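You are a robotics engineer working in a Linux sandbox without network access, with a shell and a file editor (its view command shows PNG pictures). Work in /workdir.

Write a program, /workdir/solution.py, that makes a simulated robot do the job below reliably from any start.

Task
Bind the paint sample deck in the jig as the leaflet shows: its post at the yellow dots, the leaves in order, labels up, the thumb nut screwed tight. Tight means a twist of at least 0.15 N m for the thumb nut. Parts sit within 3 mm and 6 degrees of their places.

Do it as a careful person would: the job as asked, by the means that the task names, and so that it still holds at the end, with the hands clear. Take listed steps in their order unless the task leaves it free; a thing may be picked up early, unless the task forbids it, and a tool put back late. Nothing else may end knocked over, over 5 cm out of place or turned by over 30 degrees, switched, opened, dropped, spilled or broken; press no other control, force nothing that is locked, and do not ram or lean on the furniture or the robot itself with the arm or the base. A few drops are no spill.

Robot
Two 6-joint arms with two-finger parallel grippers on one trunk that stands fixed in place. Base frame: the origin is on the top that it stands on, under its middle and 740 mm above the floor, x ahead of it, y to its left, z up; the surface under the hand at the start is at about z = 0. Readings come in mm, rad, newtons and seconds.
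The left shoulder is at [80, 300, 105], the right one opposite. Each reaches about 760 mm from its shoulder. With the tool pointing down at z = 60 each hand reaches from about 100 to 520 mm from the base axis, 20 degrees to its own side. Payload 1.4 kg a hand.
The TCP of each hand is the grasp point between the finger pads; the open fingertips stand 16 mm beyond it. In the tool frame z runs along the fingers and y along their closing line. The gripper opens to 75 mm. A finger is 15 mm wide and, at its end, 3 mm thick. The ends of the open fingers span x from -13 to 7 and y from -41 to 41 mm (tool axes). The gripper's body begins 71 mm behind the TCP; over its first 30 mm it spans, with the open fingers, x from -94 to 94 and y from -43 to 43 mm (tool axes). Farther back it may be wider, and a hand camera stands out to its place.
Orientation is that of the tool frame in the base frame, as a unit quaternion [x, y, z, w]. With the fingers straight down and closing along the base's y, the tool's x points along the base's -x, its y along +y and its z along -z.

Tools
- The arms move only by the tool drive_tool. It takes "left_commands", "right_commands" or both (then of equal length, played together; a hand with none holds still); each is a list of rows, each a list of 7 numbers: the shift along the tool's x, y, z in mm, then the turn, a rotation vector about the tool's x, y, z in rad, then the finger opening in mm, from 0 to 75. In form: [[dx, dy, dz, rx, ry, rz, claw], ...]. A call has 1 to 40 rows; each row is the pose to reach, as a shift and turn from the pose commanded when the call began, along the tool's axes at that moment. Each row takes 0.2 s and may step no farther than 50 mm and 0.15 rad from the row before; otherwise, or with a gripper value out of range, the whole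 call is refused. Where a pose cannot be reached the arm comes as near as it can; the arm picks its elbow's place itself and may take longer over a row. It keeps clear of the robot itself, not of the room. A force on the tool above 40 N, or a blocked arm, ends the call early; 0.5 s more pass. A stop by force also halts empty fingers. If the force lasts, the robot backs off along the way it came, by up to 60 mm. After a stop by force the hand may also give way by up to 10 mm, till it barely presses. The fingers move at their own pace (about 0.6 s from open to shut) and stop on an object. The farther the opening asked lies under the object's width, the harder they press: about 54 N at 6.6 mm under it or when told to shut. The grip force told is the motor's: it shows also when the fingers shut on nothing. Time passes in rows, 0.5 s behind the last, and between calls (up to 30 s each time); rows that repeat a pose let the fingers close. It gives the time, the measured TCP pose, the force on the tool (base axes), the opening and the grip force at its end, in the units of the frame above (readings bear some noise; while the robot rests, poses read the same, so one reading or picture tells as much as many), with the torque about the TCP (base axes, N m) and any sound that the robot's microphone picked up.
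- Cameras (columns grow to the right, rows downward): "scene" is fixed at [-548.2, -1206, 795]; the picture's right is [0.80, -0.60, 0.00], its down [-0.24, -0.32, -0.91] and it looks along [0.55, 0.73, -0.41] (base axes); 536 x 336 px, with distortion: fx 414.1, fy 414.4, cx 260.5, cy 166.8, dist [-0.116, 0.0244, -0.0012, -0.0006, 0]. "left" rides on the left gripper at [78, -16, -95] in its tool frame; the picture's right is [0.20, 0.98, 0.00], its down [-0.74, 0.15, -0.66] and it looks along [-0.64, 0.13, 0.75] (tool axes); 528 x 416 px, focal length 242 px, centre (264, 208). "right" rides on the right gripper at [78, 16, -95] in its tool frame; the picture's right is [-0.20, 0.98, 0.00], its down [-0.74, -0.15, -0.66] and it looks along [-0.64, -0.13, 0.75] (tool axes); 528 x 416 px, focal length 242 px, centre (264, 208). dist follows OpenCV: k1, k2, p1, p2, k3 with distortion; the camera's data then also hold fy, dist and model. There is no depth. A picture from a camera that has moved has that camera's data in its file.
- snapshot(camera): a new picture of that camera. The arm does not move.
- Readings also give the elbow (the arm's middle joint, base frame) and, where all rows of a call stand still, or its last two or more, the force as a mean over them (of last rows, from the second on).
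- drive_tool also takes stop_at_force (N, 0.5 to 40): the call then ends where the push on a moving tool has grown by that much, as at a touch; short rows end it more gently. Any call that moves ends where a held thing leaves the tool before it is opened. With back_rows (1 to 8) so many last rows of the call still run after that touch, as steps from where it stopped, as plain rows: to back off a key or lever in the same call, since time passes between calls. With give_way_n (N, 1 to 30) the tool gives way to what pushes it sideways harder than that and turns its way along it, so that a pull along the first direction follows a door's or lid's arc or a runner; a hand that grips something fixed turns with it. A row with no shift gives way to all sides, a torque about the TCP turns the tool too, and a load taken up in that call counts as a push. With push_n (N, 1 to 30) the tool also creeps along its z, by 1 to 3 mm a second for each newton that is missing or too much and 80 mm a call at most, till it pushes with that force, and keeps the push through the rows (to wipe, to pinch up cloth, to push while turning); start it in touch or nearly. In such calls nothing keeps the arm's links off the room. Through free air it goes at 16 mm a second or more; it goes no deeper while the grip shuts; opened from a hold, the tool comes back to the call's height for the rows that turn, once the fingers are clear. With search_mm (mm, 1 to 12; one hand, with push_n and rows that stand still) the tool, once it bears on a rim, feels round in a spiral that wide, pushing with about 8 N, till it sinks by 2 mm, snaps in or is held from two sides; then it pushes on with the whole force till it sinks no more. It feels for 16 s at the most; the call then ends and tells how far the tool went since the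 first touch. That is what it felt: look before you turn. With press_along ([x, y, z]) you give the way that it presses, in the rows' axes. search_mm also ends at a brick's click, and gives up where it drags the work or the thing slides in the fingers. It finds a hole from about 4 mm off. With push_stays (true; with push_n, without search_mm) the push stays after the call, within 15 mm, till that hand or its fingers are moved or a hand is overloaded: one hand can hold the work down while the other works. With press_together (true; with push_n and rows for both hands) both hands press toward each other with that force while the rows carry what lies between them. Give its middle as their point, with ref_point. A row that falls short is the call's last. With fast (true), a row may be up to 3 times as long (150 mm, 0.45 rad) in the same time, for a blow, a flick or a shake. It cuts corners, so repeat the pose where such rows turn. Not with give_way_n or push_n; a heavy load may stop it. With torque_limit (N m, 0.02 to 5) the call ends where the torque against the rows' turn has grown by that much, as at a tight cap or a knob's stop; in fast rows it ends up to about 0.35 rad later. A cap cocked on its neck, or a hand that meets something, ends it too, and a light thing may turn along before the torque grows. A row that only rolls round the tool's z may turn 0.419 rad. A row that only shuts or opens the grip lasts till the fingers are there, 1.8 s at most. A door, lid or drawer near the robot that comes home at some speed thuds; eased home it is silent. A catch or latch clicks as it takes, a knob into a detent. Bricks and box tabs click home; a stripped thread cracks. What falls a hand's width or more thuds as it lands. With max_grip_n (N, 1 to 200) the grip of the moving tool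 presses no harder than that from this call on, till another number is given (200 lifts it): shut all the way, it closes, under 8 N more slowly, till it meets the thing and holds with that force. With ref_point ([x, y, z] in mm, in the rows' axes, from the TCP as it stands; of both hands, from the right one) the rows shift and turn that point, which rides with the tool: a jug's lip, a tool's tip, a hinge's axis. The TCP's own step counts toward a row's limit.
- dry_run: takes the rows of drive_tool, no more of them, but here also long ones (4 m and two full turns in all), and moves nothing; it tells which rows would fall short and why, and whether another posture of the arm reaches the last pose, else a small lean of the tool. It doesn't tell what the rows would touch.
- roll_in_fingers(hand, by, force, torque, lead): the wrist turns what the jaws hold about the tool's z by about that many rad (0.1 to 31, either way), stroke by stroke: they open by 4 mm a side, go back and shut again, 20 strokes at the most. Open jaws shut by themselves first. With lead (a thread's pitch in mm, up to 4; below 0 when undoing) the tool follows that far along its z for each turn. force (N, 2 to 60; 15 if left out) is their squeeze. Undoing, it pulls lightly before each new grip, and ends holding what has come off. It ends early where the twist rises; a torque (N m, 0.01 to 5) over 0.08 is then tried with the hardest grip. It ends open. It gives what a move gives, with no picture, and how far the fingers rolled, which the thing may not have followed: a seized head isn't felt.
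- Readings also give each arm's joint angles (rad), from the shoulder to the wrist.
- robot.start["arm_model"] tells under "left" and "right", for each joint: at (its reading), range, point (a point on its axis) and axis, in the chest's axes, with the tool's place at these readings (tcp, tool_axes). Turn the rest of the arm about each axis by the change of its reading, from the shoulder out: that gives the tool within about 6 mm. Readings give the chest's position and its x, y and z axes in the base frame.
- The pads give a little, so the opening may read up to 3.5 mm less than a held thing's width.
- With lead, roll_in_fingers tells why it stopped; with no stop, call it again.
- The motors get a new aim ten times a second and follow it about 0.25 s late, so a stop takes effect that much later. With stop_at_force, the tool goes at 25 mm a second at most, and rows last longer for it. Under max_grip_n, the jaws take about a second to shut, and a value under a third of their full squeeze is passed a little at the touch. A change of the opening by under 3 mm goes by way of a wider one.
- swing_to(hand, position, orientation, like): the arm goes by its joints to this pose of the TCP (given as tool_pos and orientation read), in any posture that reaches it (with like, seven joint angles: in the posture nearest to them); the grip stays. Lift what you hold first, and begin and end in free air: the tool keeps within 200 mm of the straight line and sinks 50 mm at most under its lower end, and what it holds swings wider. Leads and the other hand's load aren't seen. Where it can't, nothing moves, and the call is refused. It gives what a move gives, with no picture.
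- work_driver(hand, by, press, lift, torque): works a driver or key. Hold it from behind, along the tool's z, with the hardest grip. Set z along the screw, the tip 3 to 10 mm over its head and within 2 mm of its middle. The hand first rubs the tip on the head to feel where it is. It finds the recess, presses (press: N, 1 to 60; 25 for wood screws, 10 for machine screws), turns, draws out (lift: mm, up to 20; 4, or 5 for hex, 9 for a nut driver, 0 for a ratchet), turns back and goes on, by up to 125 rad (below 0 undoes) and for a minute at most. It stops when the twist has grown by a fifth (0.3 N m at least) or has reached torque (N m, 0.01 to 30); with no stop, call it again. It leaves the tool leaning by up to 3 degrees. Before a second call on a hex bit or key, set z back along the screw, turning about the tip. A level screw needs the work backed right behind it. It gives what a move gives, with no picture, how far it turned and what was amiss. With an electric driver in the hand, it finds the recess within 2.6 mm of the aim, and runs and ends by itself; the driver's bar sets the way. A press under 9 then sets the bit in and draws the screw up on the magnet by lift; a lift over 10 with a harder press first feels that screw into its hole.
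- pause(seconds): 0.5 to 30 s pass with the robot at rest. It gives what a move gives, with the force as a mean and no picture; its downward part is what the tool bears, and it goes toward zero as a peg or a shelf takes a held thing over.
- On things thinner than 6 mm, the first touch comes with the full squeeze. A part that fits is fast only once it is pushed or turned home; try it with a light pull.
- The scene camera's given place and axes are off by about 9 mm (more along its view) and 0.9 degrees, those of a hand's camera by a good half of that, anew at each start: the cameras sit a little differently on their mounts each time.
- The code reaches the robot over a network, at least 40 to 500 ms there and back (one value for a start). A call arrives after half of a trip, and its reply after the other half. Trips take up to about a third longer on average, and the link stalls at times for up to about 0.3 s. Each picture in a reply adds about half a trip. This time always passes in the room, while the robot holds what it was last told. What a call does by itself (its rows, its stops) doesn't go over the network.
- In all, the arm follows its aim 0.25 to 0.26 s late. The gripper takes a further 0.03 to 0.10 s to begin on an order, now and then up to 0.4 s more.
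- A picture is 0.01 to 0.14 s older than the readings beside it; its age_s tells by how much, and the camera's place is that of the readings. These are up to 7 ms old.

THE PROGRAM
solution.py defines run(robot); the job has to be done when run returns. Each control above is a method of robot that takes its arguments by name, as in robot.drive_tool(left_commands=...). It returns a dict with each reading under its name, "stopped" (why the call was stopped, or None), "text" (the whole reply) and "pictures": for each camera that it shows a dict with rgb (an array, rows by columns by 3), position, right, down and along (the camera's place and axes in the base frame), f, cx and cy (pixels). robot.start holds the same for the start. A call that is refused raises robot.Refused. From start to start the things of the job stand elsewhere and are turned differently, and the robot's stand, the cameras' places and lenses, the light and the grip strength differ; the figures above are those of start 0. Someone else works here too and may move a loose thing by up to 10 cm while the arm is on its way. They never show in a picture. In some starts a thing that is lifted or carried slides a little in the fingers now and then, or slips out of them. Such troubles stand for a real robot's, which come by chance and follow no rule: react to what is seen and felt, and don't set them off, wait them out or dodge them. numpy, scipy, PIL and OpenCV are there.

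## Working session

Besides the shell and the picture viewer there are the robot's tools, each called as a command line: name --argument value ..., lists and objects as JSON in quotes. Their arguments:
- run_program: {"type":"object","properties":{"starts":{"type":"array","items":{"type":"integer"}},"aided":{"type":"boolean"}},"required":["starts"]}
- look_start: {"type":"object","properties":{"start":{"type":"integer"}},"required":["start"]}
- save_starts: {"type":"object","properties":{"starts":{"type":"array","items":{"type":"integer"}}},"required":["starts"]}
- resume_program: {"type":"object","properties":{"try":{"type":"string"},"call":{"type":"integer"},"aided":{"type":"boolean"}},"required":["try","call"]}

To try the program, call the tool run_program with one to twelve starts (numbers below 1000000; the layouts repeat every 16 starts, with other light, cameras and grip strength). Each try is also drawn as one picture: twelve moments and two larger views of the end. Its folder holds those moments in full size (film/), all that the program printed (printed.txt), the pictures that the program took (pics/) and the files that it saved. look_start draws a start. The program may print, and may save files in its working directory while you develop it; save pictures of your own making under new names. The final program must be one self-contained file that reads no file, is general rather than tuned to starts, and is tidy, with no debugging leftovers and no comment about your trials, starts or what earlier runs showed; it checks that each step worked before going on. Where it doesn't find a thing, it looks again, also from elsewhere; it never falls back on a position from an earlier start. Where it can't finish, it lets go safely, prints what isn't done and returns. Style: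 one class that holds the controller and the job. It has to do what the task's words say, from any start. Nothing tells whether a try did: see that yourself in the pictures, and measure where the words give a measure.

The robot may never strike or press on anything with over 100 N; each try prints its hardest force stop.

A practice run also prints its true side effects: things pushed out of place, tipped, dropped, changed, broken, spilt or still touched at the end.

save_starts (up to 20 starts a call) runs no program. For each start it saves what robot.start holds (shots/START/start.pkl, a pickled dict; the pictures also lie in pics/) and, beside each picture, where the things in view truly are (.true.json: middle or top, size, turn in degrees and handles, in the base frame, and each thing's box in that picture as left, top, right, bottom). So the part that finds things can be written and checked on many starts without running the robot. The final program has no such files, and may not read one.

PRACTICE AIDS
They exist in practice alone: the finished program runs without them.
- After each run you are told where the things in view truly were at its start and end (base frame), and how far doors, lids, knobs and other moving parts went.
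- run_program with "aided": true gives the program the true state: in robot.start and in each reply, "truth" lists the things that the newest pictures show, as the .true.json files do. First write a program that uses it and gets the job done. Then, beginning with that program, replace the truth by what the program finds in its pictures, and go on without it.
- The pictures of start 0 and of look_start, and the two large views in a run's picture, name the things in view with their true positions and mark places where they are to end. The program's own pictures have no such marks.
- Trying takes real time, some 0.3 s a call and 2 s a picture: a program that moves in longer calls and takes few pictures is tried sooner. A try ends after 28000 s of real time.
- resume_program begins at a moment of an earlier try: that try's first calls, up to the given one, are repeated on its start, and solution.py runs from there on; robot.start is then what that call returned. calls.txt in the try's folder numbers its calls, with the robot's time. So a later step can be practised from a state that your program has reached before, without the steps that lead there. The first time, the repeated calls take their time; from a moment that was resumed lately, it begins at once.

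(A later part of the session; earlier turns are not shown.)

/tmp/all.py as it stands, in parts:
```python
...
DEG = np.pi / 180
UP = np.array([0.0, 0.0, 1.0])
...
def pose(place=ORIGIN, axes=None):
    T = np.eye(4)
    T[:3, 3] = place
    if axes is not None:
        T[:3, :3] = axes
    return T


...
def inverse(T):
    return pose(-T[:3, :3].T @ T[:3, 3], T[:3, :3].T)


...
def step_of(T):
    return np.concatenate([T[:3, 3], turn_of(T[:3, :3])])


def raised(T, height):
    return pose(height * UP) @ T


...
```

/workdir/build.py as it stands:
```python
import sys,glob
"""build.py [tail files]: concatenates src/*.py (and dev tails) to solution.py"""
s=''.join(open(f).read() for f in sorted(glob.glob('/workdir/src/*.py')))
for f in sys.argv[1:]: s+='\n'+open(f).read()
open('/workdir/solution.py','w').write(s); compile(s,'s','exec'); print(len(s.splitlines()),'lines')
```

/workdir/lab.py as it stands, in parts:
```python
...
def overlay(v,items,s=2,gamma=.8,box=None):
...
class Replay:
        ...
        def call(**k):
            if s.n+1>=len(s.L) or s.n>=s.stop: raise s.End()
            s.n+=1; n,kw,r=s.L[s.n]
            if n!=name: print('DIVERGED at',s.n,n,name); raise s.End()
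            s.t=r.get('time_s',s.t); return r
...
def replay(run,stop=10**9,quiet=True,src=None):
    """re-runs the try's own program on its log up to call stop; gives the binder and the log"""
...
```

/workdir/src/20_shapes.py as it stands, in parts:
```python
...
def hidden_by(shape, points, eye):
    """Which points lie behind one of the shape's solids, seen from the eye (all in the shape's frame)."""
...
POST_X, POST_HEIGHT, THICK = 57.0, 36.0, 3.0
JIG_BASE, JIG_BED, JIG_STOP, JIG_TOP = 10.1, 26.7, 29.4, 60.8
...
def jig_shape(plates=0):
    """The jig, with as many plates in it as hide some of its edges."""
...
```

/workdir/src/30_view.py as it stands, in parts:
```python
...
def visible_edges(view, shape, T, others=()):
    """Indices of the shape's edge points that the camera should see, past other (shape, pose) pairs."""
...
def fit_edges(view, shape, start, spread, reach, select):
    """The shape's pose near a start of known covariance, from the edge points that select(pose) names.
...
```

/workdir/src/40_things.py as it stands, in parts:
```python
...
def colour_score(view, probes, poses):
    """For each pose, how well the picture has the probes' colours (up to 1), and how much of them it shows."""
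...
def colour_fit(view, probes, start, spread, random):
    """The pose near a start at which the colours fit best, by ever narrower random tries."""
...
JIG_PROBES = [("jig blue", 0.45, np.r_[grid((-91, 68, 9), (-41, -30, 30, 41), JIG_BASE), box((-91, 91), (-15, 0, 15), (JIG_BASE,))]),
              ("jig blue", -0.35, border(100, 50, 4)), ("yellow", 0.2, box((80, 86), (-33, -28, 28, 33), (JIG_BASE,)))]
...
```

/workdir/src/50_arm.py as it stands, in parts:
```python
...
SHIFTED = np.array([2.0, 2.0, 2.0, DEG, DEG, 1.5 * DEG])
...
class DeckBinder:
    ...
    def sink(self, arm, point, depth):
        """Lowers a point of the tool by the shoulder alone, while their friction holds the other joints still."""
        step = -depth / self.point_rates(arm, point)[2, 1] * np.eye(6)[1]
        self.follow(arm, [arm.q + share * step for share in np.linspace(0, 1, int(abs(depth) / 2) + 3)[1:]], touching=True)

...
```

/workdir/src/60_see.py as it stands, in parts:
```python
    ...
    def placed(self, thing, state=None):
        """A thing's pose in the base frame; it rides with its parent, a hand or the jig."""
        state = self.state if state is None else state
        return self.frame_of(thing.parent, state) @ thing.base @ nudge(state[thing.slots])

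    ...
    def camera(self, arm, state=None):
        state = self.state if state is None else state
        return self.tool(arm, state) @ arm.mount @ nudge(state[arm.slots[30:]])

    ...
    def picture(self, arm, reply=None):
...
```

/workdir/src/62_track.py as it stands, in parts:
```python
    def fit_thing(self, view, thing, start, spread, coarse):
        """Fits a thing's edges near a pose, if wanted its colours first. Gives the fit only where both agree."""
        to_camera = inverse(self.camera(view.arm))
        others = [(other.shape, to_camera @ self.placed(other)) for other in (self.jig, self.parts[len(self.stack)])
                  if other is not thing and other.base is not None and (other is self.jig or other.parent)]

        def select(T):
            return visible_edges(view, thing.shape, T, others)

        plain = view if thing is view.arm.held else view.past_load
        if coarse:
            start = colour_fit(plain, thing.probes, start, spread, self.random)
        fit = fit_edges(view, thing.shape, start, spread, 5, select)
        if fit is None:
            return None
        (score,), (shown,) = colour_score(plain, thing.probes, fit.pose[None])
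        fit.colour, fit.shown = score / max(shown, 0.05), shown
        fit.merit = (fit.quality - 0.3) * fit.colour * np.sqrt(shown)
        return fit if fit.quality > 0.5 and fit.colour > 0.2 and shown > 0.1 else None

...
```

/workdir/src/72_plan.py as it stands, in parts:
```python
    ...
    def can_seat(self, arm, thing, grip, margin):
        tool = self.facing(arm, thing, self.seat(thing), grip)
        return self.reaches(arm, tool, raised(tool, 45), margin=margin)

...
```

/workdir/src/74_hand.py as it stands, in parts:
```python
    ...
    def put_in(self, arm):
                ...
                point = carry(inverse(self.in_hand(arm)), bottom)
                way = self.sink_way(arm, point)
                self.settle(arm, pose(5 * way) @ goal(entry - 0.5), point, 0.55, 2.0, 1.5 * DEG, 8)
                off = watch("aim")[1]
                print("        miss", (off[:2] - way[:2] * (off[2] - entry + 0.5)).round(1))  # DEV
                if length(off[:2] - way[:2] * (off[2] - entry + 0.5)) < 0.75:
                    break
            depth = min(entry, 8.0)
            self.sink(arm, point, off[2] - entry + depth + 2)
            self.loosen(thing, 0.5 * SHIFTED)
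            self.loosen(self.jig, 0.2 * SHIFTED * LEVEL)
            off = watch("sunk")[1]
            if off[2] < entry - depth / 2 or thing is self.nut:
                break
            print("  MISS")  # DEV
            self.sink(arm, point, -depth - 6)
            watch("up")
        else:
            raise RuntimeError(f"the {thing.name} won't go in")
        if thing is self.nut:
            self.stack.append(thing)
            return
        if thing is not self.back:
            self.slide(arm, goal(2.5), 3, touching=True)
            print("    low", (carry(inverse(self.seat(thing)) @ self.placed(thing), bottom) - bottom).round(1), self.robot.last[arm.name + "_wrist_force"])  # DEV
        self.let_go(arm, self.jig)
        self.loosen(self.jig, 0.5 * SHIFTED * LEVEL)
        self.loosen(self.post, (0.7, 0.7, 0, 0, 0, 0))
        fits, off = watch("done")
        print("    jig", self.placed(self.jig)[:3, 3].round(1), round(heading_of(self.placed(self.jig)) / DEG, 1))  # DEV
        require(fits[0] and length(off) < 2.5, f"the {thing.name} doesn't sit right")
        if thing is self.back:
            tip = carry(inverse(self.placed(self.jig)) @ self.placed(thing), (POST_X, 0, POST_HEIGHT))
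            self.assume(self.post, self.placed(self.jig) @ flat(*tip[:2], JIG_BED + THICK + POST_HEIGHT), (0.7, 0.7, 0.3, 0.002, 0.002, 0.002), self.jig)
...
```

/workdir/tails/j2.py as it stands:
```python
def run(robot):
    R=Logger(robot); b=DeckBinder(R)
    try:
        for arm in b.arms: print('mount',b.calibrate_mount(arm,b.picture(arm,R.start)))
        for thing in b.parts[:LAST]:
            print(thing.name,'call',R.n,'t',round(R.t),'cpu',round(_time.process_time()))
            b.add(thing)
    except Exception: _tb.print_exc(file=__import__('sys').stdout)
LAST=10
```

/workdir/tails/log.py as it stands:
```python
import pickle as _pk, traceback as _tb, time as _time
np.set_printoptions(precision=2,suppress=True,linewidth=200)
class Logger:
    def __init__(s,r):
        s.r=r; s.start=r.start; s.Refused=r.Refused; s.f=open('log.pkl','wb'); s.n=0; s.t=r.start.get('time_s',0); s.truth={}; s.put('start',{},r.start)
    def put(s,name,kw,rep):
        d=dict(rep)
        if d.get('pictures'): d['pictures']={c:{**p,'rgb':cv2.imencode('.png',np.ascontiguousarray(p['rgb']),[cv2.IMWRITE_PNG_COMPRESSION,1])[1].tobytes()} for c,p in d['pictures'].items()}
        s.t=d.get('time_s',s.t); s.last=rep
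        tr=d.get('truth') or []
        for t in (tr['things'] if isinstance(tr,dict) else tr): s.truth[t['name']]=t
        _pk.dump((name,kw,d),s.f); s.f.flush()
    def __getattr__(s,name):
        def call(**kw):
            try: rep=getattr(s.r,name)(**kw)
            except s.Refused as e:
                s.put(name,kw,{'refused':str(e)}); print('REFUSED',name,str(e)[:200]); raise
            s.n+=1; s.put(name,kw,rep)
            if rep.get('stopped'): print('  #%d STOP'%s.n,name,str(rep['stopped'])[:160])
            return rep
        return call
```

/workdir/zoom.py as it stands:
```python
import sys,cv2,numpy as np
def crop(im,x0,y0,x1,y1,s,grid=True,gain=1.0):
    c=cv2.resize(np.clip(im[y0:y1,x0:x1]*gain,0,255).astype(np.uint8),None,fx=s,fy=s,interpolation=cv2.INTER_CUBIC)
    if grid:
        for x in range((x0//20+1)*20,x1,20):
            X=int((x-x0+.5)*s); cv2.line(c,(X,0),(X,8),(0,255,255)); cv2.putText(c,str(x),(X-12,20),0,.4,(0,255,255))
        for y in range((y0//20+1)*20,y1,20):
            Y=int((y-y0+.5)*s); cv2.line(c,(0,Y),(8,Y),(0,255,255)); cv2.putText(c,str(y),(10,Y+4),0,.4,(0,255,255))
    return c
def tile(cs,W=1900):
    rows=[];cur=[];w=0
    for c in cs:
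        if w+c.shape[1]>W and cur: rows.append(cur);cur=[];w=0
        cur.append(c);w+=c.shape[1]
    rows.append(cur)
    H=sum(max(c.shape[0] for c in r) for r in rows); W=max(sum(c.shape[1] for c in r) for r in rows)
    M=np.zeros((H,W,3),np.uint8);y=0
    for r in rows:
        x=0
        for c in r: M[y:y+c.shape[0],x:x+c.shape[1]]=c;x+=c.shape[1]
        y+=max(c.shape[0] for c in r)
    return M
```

```bash
cd /workdir && cat > t10.py <<'E'
from lab import *
# t10.py run call [call...]: overlays of the believed poses (before the picture is used) and the fits
run=sys.argv[1]; ims=[]
for c in map(int,sys.argv[2:]):
    b,L=replay(run,c-1)
    n,k,r=L[c]; arm=b.arms[k['camera']=='right']; v=b.picture(arm,r); tc=inverse(b.camera(arm)); items=[]
    for t in (b.parts[min(len(b.stack),10)],b.jig,b.post):
        if t.base is None: continue
        T=tc@b.placed(t); pl=v if t is arm.held else v.past_load
        others=[(o.shape,tc@b.placed(o)) for o in (b.jig,b.parts[min(len(b.stack),10)]) if o is not t and o.base is not None and (o is b.jig or o.parent)]
        f=fit_edges(v,t.shape,T,np.diag(np.square(SHIFTED)),5,lambda T:visible_edges(v,t.shape,T,others))
        if f: print(c,t.name,len(f.index),round(f.quality,2),[np.round(colour_score(pl,[p],f.pose[None]),2).ravel() for p in t.probes],step_of(inverse(T)@f.pose)/(1,1,1,DEG,DEG,DEG)); items.append((t.shape,f.pose,f))
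    ims.append(overlay(v,items,1.5))
while len(ims)%2: ims.append(0*ims[0])
cv2.imwrite('v/a.png',np.vstack([np.hstack(ims[i:i+2]) for i in range(0,len(ims),2)]))
E
python3 t10.py 014_start1 89 76 && cp v/a.png v/b.png && python3 t10.py 014_start5 47 34 && python3 -c "
import cv2,numpy as np
cv2.imwrite('/workdir/v/a.png',np.vstack([cv2.imread('/workdir/v/b.png'),cv2.imread('/workdir/v/a.png')]))"
```

```text
89 purple leaf 125 0.91 [array([0.31, 0.34], dtype=float32), array([0.12, 0.18], dtype=float32), array([0.09, 0.09], dtype=float32), array([0.07, 0.09], dtype=float32)] [ 0.03 -0.01 -0.    0.37 -0.2   0.03]
89 jig 126 0.9 [array([0.03, 0.22], dtype=float32), array([0.09, 0.1 ], dtype=float32), array([-0.05,  0.1 ], dtype=float32)] [-0.82 -0.66  0.26  0.05 -0.16 -0.11]
89 post 111 0.84 [array([1., 1.], dtype=float32)] [-0.4  -0.73 -0.61 -0.17  0.05  0.01]
76 back cover 247 0.83 [array([0.41, 0.44], dtype=float32), array([0.36, 0.36], dtype=float32), array([0.08, 0.15], dtype=float32)] [-0.18  0.32 -1.91  0.74 -0.58  0.37]
76 jig 303 0.89 [array([0.14, 0.34], dtype=float32), array([0.2 , 0.24], dtype=float32), array([0.12, 0.2 ], dtype=float32)] [-0.11  0.84 -0.32 -0.07  0.02  0.09]
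47 purple leaf 118 0.97 [array([0.31, 0.35], dtype=float32), array([0.16, 0.19], dtype=float32), array([0.08, 0.08], dtype=float32), array([0.04, 0.08], dtype=float32)] [ 0.03 -0.07  0.08 -0.42 -0.28 -0.08]
47 jig 135 0.19 [array([0.04, 0.22], dtype=float32), array([-0.06,  0.12], dtype=float32), array([-0.14,  0.14], dtype=float32)] [ 0.6  -0.48  0.65 -0.33 -0.39  0.28]
47 post 122 0.25 [array([1., 1.], dtype=float32)] [-0.45 -0.02 -0.47  0.08 -0.1   0.  ]
34 back cover 248 0.83 [array([0.44, 0.44], dtype=float32), array([0.36, 0.36], dtype=float32), array([0.12, 0.15], dtype=float32)] [-0.37  0.97 -0.05  1.6  -0.18  0.22]
34 jig 324 0.86 [array([0.17, 0.34], dtype=float32), array([0.2 , 0.24], dtype=float32), array([0.17, 0.2 ], dtype=float32)] [-0.37 -0.03 -0.71 -0.04 -0.06  0.13]
```

View /workdir/v/a.png

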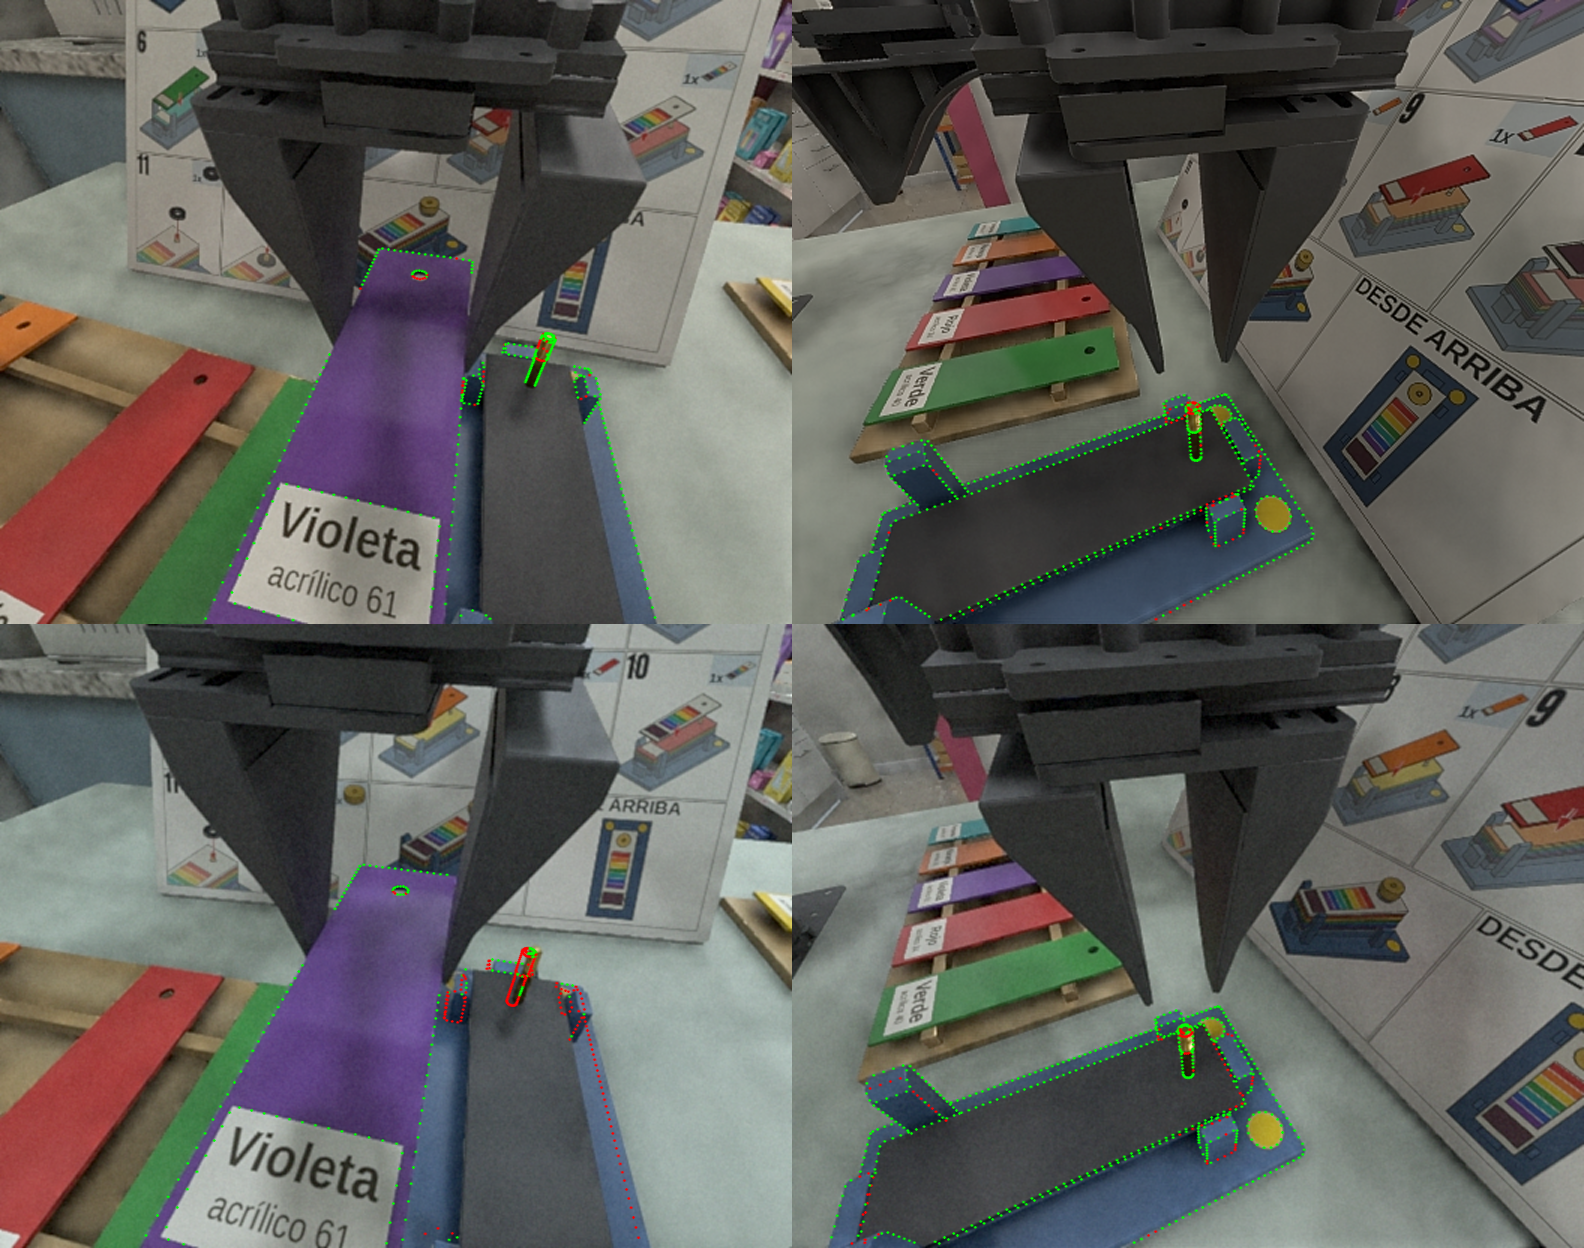

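```bash
cd /workdir && cat > ed.py <<'E'
def sub(f,a,b,n=1):
    f='/workdir/src/'+f; s=open(f).read(); assert s.count(a)>=1,(f,a); open(f,'w').write(s.replace(a,b) if n==0 else s.replace(a,b,n))
def between(f,a,b,new):
    f='/workdir/src/'+f; s=open(f).read(); i=s.index(a); j=s.index(b,i) if b else len(s); open(f,'w').write(s[:i]+new+s[j:])
E
python3 - <<'E'
from ed import *
sub('62_track.py','''        plain = view if thing is view.arm.held else view.past_load
        if coarse:
            start = colour_fit(plain, thing.probes, start, spread, self.random)
''','''        plain, probes = view if thing is view.arm.held else view.past_load, thing.probes
        if thing is self.jig:
            probes = [(colour, weight, points[~hidden_by(thing.shape, points, inverse(start)[:3, 3])]) for colour, weight, points in probes]
            probes = [probe for probe in probes if len(probe[2]) > 2]
        if coarse:
            start = colour_fit(plain, probes, start, spread, self.random)
''')
sub('62_track.py','colour_score(plain, thing.probes, fit.pose[None])','colour_score(plain, probes, fit.pose[None])')
sub('74_hand.py','''        self.stack.append(thing)
        self.jig.shape = jig_shape(min(len(self.stack), 9))
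''','''        self.stack.append(thing)
        if not thing.round:
            self.jig.shape = jig_shape(len(self.stack))
            self.jig.probes = [(colour, 0.7 * weight, points) for colour, weight, points in JIG_PROBES] + [
                (colour, 0.3 * weight, points + (JIG_BED + THICK * len(self.stack)) * UP) for colour, weight, points in thing.probes]
''')
sub('74_hand.py','''            self.sink(arm, point, off[2] - entry + depth + 2)''','''            self.sink(arm, point, off[2] - entry + depth + 3)''')
sub('74_hand.py','''off[2] < entry - depth / 2 or''','''off[2] < entry - depth / 2 + 0.7 or''')
sub('72_plan.py','''raised(tool, 45), margin=margin)''','''raised(tool, 42 - THICK * len(self.stack)), margin=margin)''')
E
python3 build.py tails/log.py tails/j2.py
```

```text
1156 lines
```

run_program --starts '[1,5]'

```text
start 1: the program ran to its end; ended at 220 s after 161 calls; force stops 0; side effects: swatch purple is still touched; swatch blue is still touched; swatch teal is still touched; picture: runs/015_start1/film.png
truly, at the start (base frame, mm): binding jig middle [330.0, 50.0, 31.0], turned -90.0 degrees; back cover middle [453.0, -213.0, 38.0], turned 180.0 degrees; purple sample leaf middle [309.0, 300.0, 20.0], turned -96.0 degrees; blue sample leaf middle [385.0, -213.0, 20.0], turned 180.0 degrees; teal sample leaf middle [323.0, 435.0, 20.0], turned -96.0 degrees; green sample leaf middle [294.0, 165.0, 20.0], turned -96.0 degrees; yellow sample leaf middle [521.0, -213.0, 20.0], turned 180.0 degrees; orange sample leaf middle [316.0, 368.0, 20.0], turned -96.0 degrees; red sample leaf middle [301.0, 233.0, 20.0], turned -96.0 degrees; front cover middle [317.0, -213.0, 20.0], turned 180.0 degrees; thumb nut middle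 [151.0, -316.0, 7.0], turned -171.0 degrees; leaf board middle [309.0, 300.0, 9.0], turned -96.0 degrees; cover board middle [385.0, -213.0, 12.0], turned 180.0 degrees; blue printed t-shirt middle [415.0, -437.0, 37.0], its own corners (two of the hem, then the upper outer ends) [[335.0, -445.0, 6.0], [408.0, -429.0, 5.0], [461.0, -537.0, 5.0], [359.0, -367.0, 5.0]], the middle of its top edge [507.0, -461.0, 6.0], 20% lying open; shirt tub middle [420.0, -450.0, 45.0], turned -90.0 degrees; sample deck leaflet middle [549.0, 157.0, 133.0], turned -93.0 degrees
truly, at the end (base frame, mm): binding jig middle [330.0, 50.0, 31.0], turned -90.0 degrees; back cover middle [329.0, 50.0, 46.0], turned -90.0 degrees; purple sample leaf middle [229.0, 391.0, 143.0], turned -70.0 degrees; blue sample leaf middle [230.0, 392.0, 146.0], turned -70.0 degrees; teal sample leaf middle [231.0, 392.0, 149.0], turned -70.0 degrees; green sample leaf middle [294.0, 165.0, 20.0], turned -96.0 degrees; yellow sample leaf middle [521.0, -213.0, 20.0], turned 180.0 degrees; orange sample leaf middle [316.0, 368.0, 20.0], turned -96.0 degrees; red sample leaf middle [301.0, 233.0, 20.0], turned -96.0 degrees; front cover middle [317.0, -213.0, 20.0], turned 180.0 degrees; cover board middle [385.0, -213.0, 12.0], turned 180.0 degrees; leaf board middle [309.0, 300.0, 9.0], turned -96.0 degrees; blue printed t-shirt middle [415.0, -437.0, 37.0], its own corners (two of the hem, then the upper outer ends) [[335.0, -445.0, 6.0], [408.0, -429.0, 5.0], [461.0, -537.0, 5.0], [359.0, -367.0, 5.0]], the middle of its top edge [507.0, -461.0, 6.0], 20% lying open; shirt tub middle [420.0, -450.0, 45.0], turned -90.0 degrees; sample deck leaflet middle [549.0, 157.0, 133.0], turned -93.0 degrees
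 call 63 t 87 cpu 7
  plan right -91 10 [ 384.27 -214.1    20.63] 1
  grip [-0.2  0.1 -1.2 -0.4 -0.1  0.1] 44.9 in hand [-0.  -0.3 -0.9 -0.5  0.   0.1] 0.98
    77 aside 113/98/90 101/94/93 107/72/100 [  0.4 -61.1  24.1] [ 0.2 -0.3  0.1]
    79 over 113/96/89 61/96/99 - [-0.9 -0.3 11. ] [ 0.3 -0.   0.2]
    88 aim 113/94/87 64/93/97 - [-0.7 -0.3  5.9] [-0.3  0.3 -0.2]
        miss [-0.9 -0.6]
    94 aim 113/95/85 60/96/98 - [-0.4  0.2  5.6] [-0.4  0.3 -0.2]
        miss [-0.6 -0.1]
    96 sunk 113/96/89 69/95/98 - [-1.3 -0.5 -8.4] [-1.8  1.4 -0.3]
    low [-1.1  0.1  6.7] [-1.2, -1.2, 0.0]
    100 done 135/93/86 182/91/43 98/82/100 [ -0.9   0.1 -32.4] [ 0.3 -0.2 -0.1]
    jig [331.   50.7   0.1] -0.3
teal leaf call 100 t 135 cpu 10
  plan left -7 10 [327.33 436.92  21.21] 0
  grip [ 1.  -0.5 -0.2  0.   0.4 -0.1] 45.2 in hand [ 1.3  0.1  1.8  0.3  0.7 -0.4] 0.81
    112 aside 123/94/80 92/82/89 101/81/100 [ 0.5 62.2 21.1] [-0.1  0.   0.3]
    114 over 123/90/84 68/95/96 - [-0.3  1.   8.5] [0.1 0.3 0.3]
    123 aim 123/91/87 67/97/99 - [0.  0.1 4.7] [0.2 0.7 0. ]
        miss [-0.3  0.3]
    125 sunk 123/86/85 73/94/82 - [-1.5  1.1 -8.9] [ 1.3  2.2 -0.1]
    low [-0.5  0.2  6.8] [-0.6, 1.1, 1.4]
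    129 done 145/82/89 188/82/35 90/66/100 [  0.6   0.3 -27.6] [-0.4 -1.   0. ]
    jig [331.1  51.    0. ] -0.5
Trying again: the teal leaf doesn't sit right. 129
  plan left 0 10 [330.81  51.62  40.2 ] 1
  grip [ 0.9  0.9 -0.   0.  -0.3 -0. ] 45.6 in hand [ 1.2  0.2  0.8  0.1 -0.3 -0.2] 0.93
    141 aside 126/97/78 91/83/20 97/73/100 [-2.7 60.  21.1] [0.8 0.1 0.1]
Trying again: the jig isn't where it was. 141
Trying again: the jig isn't to be seen. 161
Traceback (most recent call last):
  File "solution.py", line 1112, in add
    self.find(self.jig)
    ~~~~~~~~~^^^^^^^^^^
  File "solution.py", line 886, in find
    require(thing.base is not None, f"the {thing.name} isn't to be seen")
    ~~~~~~~^^^^^^^^^^^^^^^^^^^^^^^^^^^^^^^^^^^^^^^^^^^^^^^^^^^^^^^^^^^^^^
  File "solution.py", line 457, in require
    raise RuntimeError(trouble)
RuntimeError: the jig isn't to be seen

During handling of the above exception, another exception occurred:

Traceback (most recent call last):
  File "solution.py", line 1154, in run
    b.add(thing)
    ~~~~~^^^^^^^
  File "solution.py", line 1124, in add
    require(troubles < 3, trouble)
    ~~~~~~~^^^^^^^^^^^^^^^^^^^^^^^
  File "solution.py", line 457, in require
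    raise RuntimeError(trouble)
RuntimeError: the jig isn't to be seen

start 5: the program ran to its end; ended at 642 s after 389 calls; force stops 0; side effects: swatch washer is still touched; picture: runs/015_start5/film.png
truly, at the start (base frame, mm): binding jig middle [280.0, 50.0, 31.0], turned -90.0 degrees; back cover middle [403.0, -213.0, 38.0], turned 180.0 degrees; purple sample leaf middle [253.0, 301.0, 20.0], turned -89.0 degrees; blue sample leaf middle [335.0, -213.0, 20.0], turned 180.0 degrees; teal sample leaf middle [251.0, 437.0, 20.0], turned -89.0 degrees; green sample leaf middle [254.0, 165.0, 20.0], turned -89.0 degrees; yellow sample leaf middle [471.0, -213.0, 20.0], turned 180.0 degrees; orange sample leaf middle [252.0, 369.0, 20.0], turned -89.0 degrees; red sample leaf middle [254.0, 233.0, 20.0], turned -89.0 degrees; front cover middle [267.0, -213.0, 20.0], turned 180.0 degrees; cover board middle [335.0, -213.0, 12.0], turned 180.0 degrees; blue printed t-shirt middle [365.0, -437.0, 37.0], its own corners (two of the hem, then the upper outer ends) [[285.0, -445.0, 6.0], [358.0, -429.0, 5.0], [411.0, -537.0, 5.0], [309.0, -367.0, 5.0]], the middle of its top edge [457.0, -461.0, 6.0], 20% lying open; shirt tub middle [370.0, -450.0, 45.0], turned -90.0 degrees; leaf board middle [253.0, 301.0, 9.0], turned -89.0 degrees; sample deck leaflet middle [524.0, 123.0, 133.0], turned -86.0 degrees; yellow gift box lid middle [420.0, 420.0, -188.0], turned to -0.0 degrees (shut 90.0, open 0.0)
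truly, at the end (base frame, mm): binding jig middle [280.0, 50.0, 31.0], turned -90.0 degrees; back cover middle [280.0, 50.0, 46.0], turned -90.0 degrees; purple sample leaf middle [280.0, 50.0, 31.0], turned -89.0 degrees; blue sample leaf middle [281.0, 50.0, 34.0], turned -89.0 degrees; teal sample leaf middle [280.0, 50.0, 37.0], turned -90.0 degrees; green sample leaf middle [279.0, 51.0, 40.0], turned -89.0 degrees; yellow sample leaf middle [279.0, 51.0, 43.0], turned -89.0 degrees; orange sample leaf middle [279.0, 51.0, 46.0], turned -89.0 degrees; red sample leaf middle [280.0, 50.0, 49.0], turned -90.0 degrees; front cover middle [279.0, 50.0, 52.0], turned -90.0 degrees; black washer middle [329.0, 44.0, 78.0], turned 158.0 degrees; leaf board middle [253.0, 301.0, 9.0], turned -89.0 degrees; sample deck leaflet middle [524.0, 123.0, 133.0], turned -86.0 degrees; cover board middle [335.0, -213.0, 12.0], turned -180.0 degrees; yellow gift box middle [233.0, 420.0, -188.0], turned -90.0 degrees; yellow gift box back wall middle [329.0, 420.0, -188.0], turned to -0.0 degrees (shut 90.0, open 0.0)
truly, parts that move: yellow gift box lid turns from 90 (shut) to 0 (open) degrees: -0 at the start, -0 to -0 on the way, -0 at the end; yellow gift box back wall turns from 90 (shut) to 0 (open) degrees: -0 at the start, -0 to -0 on the way, -0 at the end; yellow gift box front wall turns from 90 (shut) to 0 (open) degrees: -0 at the start, -0 to -0 on the way, -0 at the end; yellow gift box left side turns from 90 (shut) to 0 (open) degrees: 0 at the start, 0 to 0 on the way, 0 at the end; yellow gift box left back ear turns from 90 (shut) to 0 (open) degrees: 0 at the start, 0 to 0 on the way, 0 at the end
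2/85 116/85/98 62/58/100 [ 1.7  1.5 25. ] [ 0.4 -0.4 31.9]
    326 over 41/85/94 115/88/98 64/57/100 [ 1.8  1.3 11.7] [ 0.2 -0.1 32. ]
    329 aim 41/80/86 115/89/97 - [0.7 0.4 5.2] [ 0.1  0.3 32. ]
        miss [0.4 0.1]
    331 sunk 41/80/71 113/84/95 - [ 0.1 -0.4 -2.4] [-0.5  1.3 32.1]
  MISS
    333 up 41/87/90 115/86/98 64/51/100 [ 1.5  1.2 11.1] [ 0.6 -0.2 32.1]
    336 aim 41/82/84 117/87/96 10/60/100 [0.2 0.1 5.6] [ 0.   0.6 32.1]
        miss [-0.1 -0.2]
    338 sunk 40/80/70 114/80/95 - [-0.3 -0.4 -1.8] [-0.5  1.5 32.1]
  MISS
    340 up 41/85/86 116/81/99 64/60/100 [ 2.8  2.8 11. ] [ 0.6  0.1 32.1]
    343 aim 41/82/84 119/83/97 - [0.3 0.  5.2] [ 0.   0.9 32. ]
        miss [ 0.1 -0.3]
    345 sunk 40/82/73 117/83/97 - [ 0.  -0.4 -1.3] [-0.4  1.6 32.1]
  MISS
    347 up 41/85/91 118/86/99 - [ 1.9  1.9 15.2] [ 1.1 -0.5 32.1]
Trying again: the washer won't go in. 347
    349 aside 41/85/92 122/86/99 - [ 2.  -0.1 23.6] [ 0.7 -0.3 32. ]
    351 over 41/87/95 118/87/98 - [ 2.8  0.5 10.3] [ 0.3 -0.4 32. ]
    360 aim 41/85/87 118/86/97 - [1.4 0.9 7. ] [ 0.3 -0.2 32.2]
        miss [1.1 0.5]
    362 aim 41/85/86 118/84/97 - [0.8 0.1 5.2] [ 0.1  0.1 32.2]
        miss [ 0.5 -0.2]
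    364 sunk 41/90/74 116/87/97 - [ 0.1 -0.6 -1.6] [-0.6  1.2 32.2]
  MISS
    366 up 41/87/91 119/84/99 65/50/100 [ 2.1  0.4 12.7] [ 0.8 -0.7 32.2]
    373 aim 42/78/78 119/85/97 - [0.2 0.3 2.9] [ 0.7  0.2 32.5]
        miss [0.1 0.1]
    375 sunk 41/87/72 117/83/96 - [ 0.5  0.9 -1.5] [ 0.4  0.6 32.5]
  MISS
    377 up 42/78/90 119/88/98 - [ 1.9  2.6 13.7] [ 1.9 -1.4 32.4]
    385 aim 42/85/81 119/84/96 - [0.2 0.5 3.3] [ 1.2 -0.6 32.2]
        miss [0.  0.4]
    387 sunk 42/85/72 117/82/97 - [ 0.3  0.6 -1.9] [ 0.9  0.  32.2]
  MISS
    389 up 42/80/88 121/84/97 - [0.6 0.5 9.3] [ 1.8 -1.1 32.2]
Trying again: the washer won't go in. 389
Traceback (most recent call last):
  File "solution.py", line 1118, in add
    self.put_in(arm)
    ~~~~~~~~~~~^^^^^
  File "solution.py", line 1083, in put_in
    raise RuntimeError(f"the {thing.name} won't go in")
RuntimeError: the washer won't go in

During handling of the above exception, another exception occurred:

Traceback (most recent call last):
  File "solution.py", line 1154, in run
    b.add(thing)
    ~~~~~^^^^^^^
  File "solution.py", line 1124, in add
    require(troubles < 3, trouble)
    ~~~~~~~^^^^^^^^^^^^^^^^^^^^^^^
  File "solution.py", line 457, in require
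    raise RuntimeError(trouble)
RuntimeError: the washer won't go in
```

```bash
cd /workdir && grep -v "over\|aside\|jig \[" runs/015_start5/printed.txt | sed -n 14,100p | cut -c1-120; python3 t10.py 015_start1 129 100 && cp v/a.png v/b.png && python3 t10.py 015_start5 329 331 && python3 -c "
import cv2,numpy as np
cv2.imwrite('/workdir/v/a.png',np.vstack([cv2.imread('/workdir/v/b.png'),cv2.imread('/workdir/v/a.png')]))" > /dev/null
```

```text
        miss [-0.2  0.7]
    54 sunk 120/92/88 88/82/100 - [-1.1  1.2 -9. ] [3.  2.4 0.3]
    low [-0.7  0.   5.1] [2.1, -2.3, 2.8]
    58 done 141/93/90 199/87/36 102/66/100 [ -0.9  -0.1 -35.1] [0.2 0.2 0. ]
blue leaf call 58 t 97 cpu 6
  plan right -90 10 [ 334.93 -213.9    21.73] 1
  grip [ 0.  -0.3 -0.2 -0.3  0.3  0.2] 45.1 in hand [-0.4 -0.2 -0.4 -0.6  0.5  0.3] 0.96
    84 aim 113/93/88 46/95/100 - [ 0.3 -0.1  4.5] [-0.2  0.8  0. ]
        miss [ 0.1 -0.4]
    86 sunk 112/84/89 58/100/99 - [-0.4 -0.7 -8.6] [-1.7  1.7  0.1]
    low [-0.6  0.   4.3] [4.7, 7.3, 2.9]
    90 done 132/90/86 167/89/45 97/73/100 [  0.1   0.  -32.1] [0.1 0.  0. ]
teal leaf call 90 t 153 cpu 8
  plan left 1 10 [253.58 438.09  21.35] 2
  grip [ 1.  -0.1  0.7 -0.1 -0.1  0.1] 45.4 in hand [ 1.3 -0.4  0.5 -0.2  0.3  0.4] 0.7
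    110 aim 118/73/76 75/97/100 - [ 0.6 -0.8  5.1] [ 0.5 -0.4 -0.1]
        miss [ 0.3 -0.4]
    112 sunk 118/61/48 84/90/100 - [-0.1 -0.3 -2.2] [ 1.7  0.4 -0.1]
  MISS
    114 up 114/79/83 81/98/99 - [-2.  -1.1  9.7] [-0.3 -4.2 -0.4]
    123 aim 115/84/81 81/96/100 - [-0.3  0.   4.5] [-0.1 -0.8 -0. ]
        miss [-0.5  0.3]
    125 sunk 115/85/89 79/97/100 - [ -1.8   1.5 -10.1] [ 1.6  0.9 -0. ]
    low [-2.3  0.1  5.5] [4.0, -5.5, 3.4]
    129 done 143/96/90 177/87/55 90/70/100 [ -0.7  -0.7 -29.4] [ 0.3  0.4 -0.3]
green leaf call 129 t 218 cpu 11
  plan left 0 10 [255.49 167.53  23.97] 2
  grip [ 1.6  0.7  0.2 -0.2  0.2 -0.1] 45.4 in hand [ 1.5  0.   2.1  0.3  0.5 -0. ] 0.93
    152 aim 122/91/78 81/96/100 - [0.3 0.8 4.2] [0.5 0.6 0.1]
        miss [0. 1.]
    157 aim 122/91/80 83/95/100 - [ 0.  -0.1  4.2] [0.3 0.6 0.1]
        miss [-0.2  0.2]
    159 sunk 122/89/82 85/87/100 - [-1.5  1.4 -9.7] [1.9 2.3 0.1]
    low [-1.3  1.   5.8] [2.3, -3.2, 3.0]
    163 done 144/92/94 183/80/54 86/75/100 [ -0.5   1.  -26.5] [-0.2  0.4  0.3]
yellow leaf call 163 t 270 cpu 13
  plan right -90 10 [ 469.71 -214.71   22.67] 0
  grip [-0.5 -0.5 -0.3 -0.1 -0.2 -0. ] 45.1 in hand [-0.1  0.   0.1  0.1  0.3  0.1] 0.95
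    181 aim 112/92/82 48/97/94 - [0.5 0.6 4.5] [-0.7  0.2 -0. ]
        miss [0.2 0.3]
    183 sunk 113/84/79 47/97/100 - [-0.5 -0.7 -8.7] [-1.9  1.3 -0. ]
    low [-0.1 -0.2  4. ] [3.1, 5.6, 1.6]
    187 done 127/95/93 154/92/54 85/67/100 [ -0.7   0.7 -22.7] [-0.3  0.3  0.4]
orange leaf call 187 t 314 cpu 15
  plan left 0 10 [254.54 370.87  21.17] 2
  grip [ 0.7  0.2 -0.8  0.1  0.5 -0.1] 45.1 in hand [ 1.9 -0.1  0.8 -0.6  0.8 -0.2] 0.96
    206 aim 122/83/69 86/96/100 - [ 0.8 -0.8  5.8] [0.2 0.3 0.1]
        miss [ 0.5 -0.5]
    208 sunk 122/79/84 90/90/100 - [ -1.2   0.9 -11. ] [2.3 2.3 0.1]
    low [-0.9  0.9  5.5] [1.9, -3.5, 2.1]
    212 done 143/93/93 170/83/56 80/80/100 [ -0.3   1.2 -20.3] [-0.3  0.6  0.6]
red leaf call 212 t 357 cpu 16
  plan left 0 10 [255.35 234.83  23.27] 1
  grip [ 2.1  0.9  0.7 -0.1  0.3  0. ] 45.4 in hand [ 3.   0.1  2.4 -0.6  1.1  0.4] 0.85
    230 aim 123/86/78 82/95/100 - [-0.2 -0.2  3.9] [ 0.8  0.9 -0. ]
        miss [-0.4  0. ]
    232 sunk 123/75/84 84/89/99 - [-1.2  0.7 -7.2] [ 2.2  2.2 -0.1]
    low [-0.8  0.4  6.7] [1.8, -2.9, 3.9]
    236 done 148/90/89 171/83/58 76/77/100 [ -0.8  -0.6 -17.6] [ 0.5  0.4 -0.3]
  plan right -90 10 [ 267.71 -213.73   23.77] 2
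  grip [ 0.7 -0.7 -0.6  0.1  0.  -0. ] 45.1 in hand [ 0.5  0.1 -0.5  0.6  0.1 -0.2] 0.93
    256 aim 112/93/85 47/97/100 - [-0.3 -0.1  5.3] [-0.5  0.4 -0.1]
        miss [-0.6 -0.4]
    258 sunk 112/94/49 49/93/100 - [-1.3 -1.3 -9.4] [-2.1  1.6 -0.1]
    low [-0.8 -0.7  3.8] [-0.5, 2.0, 0.9]
    262 done 127/98/95 146/90/50 59/66/100 [ -0.7  -0.1 -14.1] [-0.   0.4 -0.4]
washer call 262 t 443 cpu 21
  dry right hand would fall short: row 2 (row 2: the arm would meet the robot's body; short by 6.0 mm and 0.0 rad; no cl
  plan right 75 10 [ 199.63 -177.23   16.81] 3
  grip [ 1.   0.7 -1.   0.2  0.   0. ] 20.5 in hand [ 2.   0.4  0.4 -0.1  0.1  0.1] 0.82
    287 aim 41/85/90 111/81/98 10/90/100 [-0.2 -0.2  7. ] [-0.5  0.6 32.1]
        miss [-0.5 -0.6]
    293 aim 41/87/88 109/88/97 60/63/100 [3.3 3.1 6.1] [-0.5  0.4 32.1]
        miss [3.  2.8]
    302 aim 40/82/84 112/91/97 - [0.7 0.8 2.3] [-0.7  0.9 32.1]
        miss [0.6 0.7]
    304 sunk 41/92/72 107/82/98 - [ 1.3  1.7 -2.8] [-1.3  1.4 32.1]
  MISS
    306 up 40/90/84 110/87/98 60/63/100 [2.4 2.8 8. ] [-0.2  0.2 32.1]
    310 aim 40/82/79 114/85/96 - [ 0.3 -0.2  3.2] [-0.7  0.9 32.3]
        miss [ 0.2 -0.4]
    312 sunk 40/82/65 109/81/97 - [ 0.8  0.3 -2.2] [-1.   1.5 32.3]
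  MISS
    314 up 40/87/88 113/88/98 62/66/100 [2.1 1.6 9.8] [ 0.   0.1 32.3]
    318 aim 40/80/82 113/90/98 15/60/100 [0.5 0.6 5.3] [-0.4  0.7 31.9]
        miss [0.3 0.3]
    320 sunk 40/92/72 109/82/97 - [ 0.5  0.6 -2.4] [-1.   1.6 31.9]
129 purple leaf 125 0.1 [array([-0.36,  0.36], dtype=float32), array([0.19, 0.19], dtype=float32), array([0.08, 0.08], dtype=float32), array([-0.05,  0.08], dtype=float32)] [-0.13  0.39 -0.02  0.   -0.01  0.37]
129 jig 133 0.04 [array([-0.06,  0.11], dtype=float32), array([0.1, 0.1], dtype=float32), array([0., 0.], dtype=float32), array([0., 0.], dtype=float32), array([0.02, 0.02], dtype=float32), array([-0.01,  0.01], dtype=float32)] [ 0.11  0.3   0.33  0.07 -0.04  0.37]
129 post 82 0.0 [array([0.75, 0.75], dtype=float32)] [-0.21  0.11 -0.36  0.    0.    0.  ]
```

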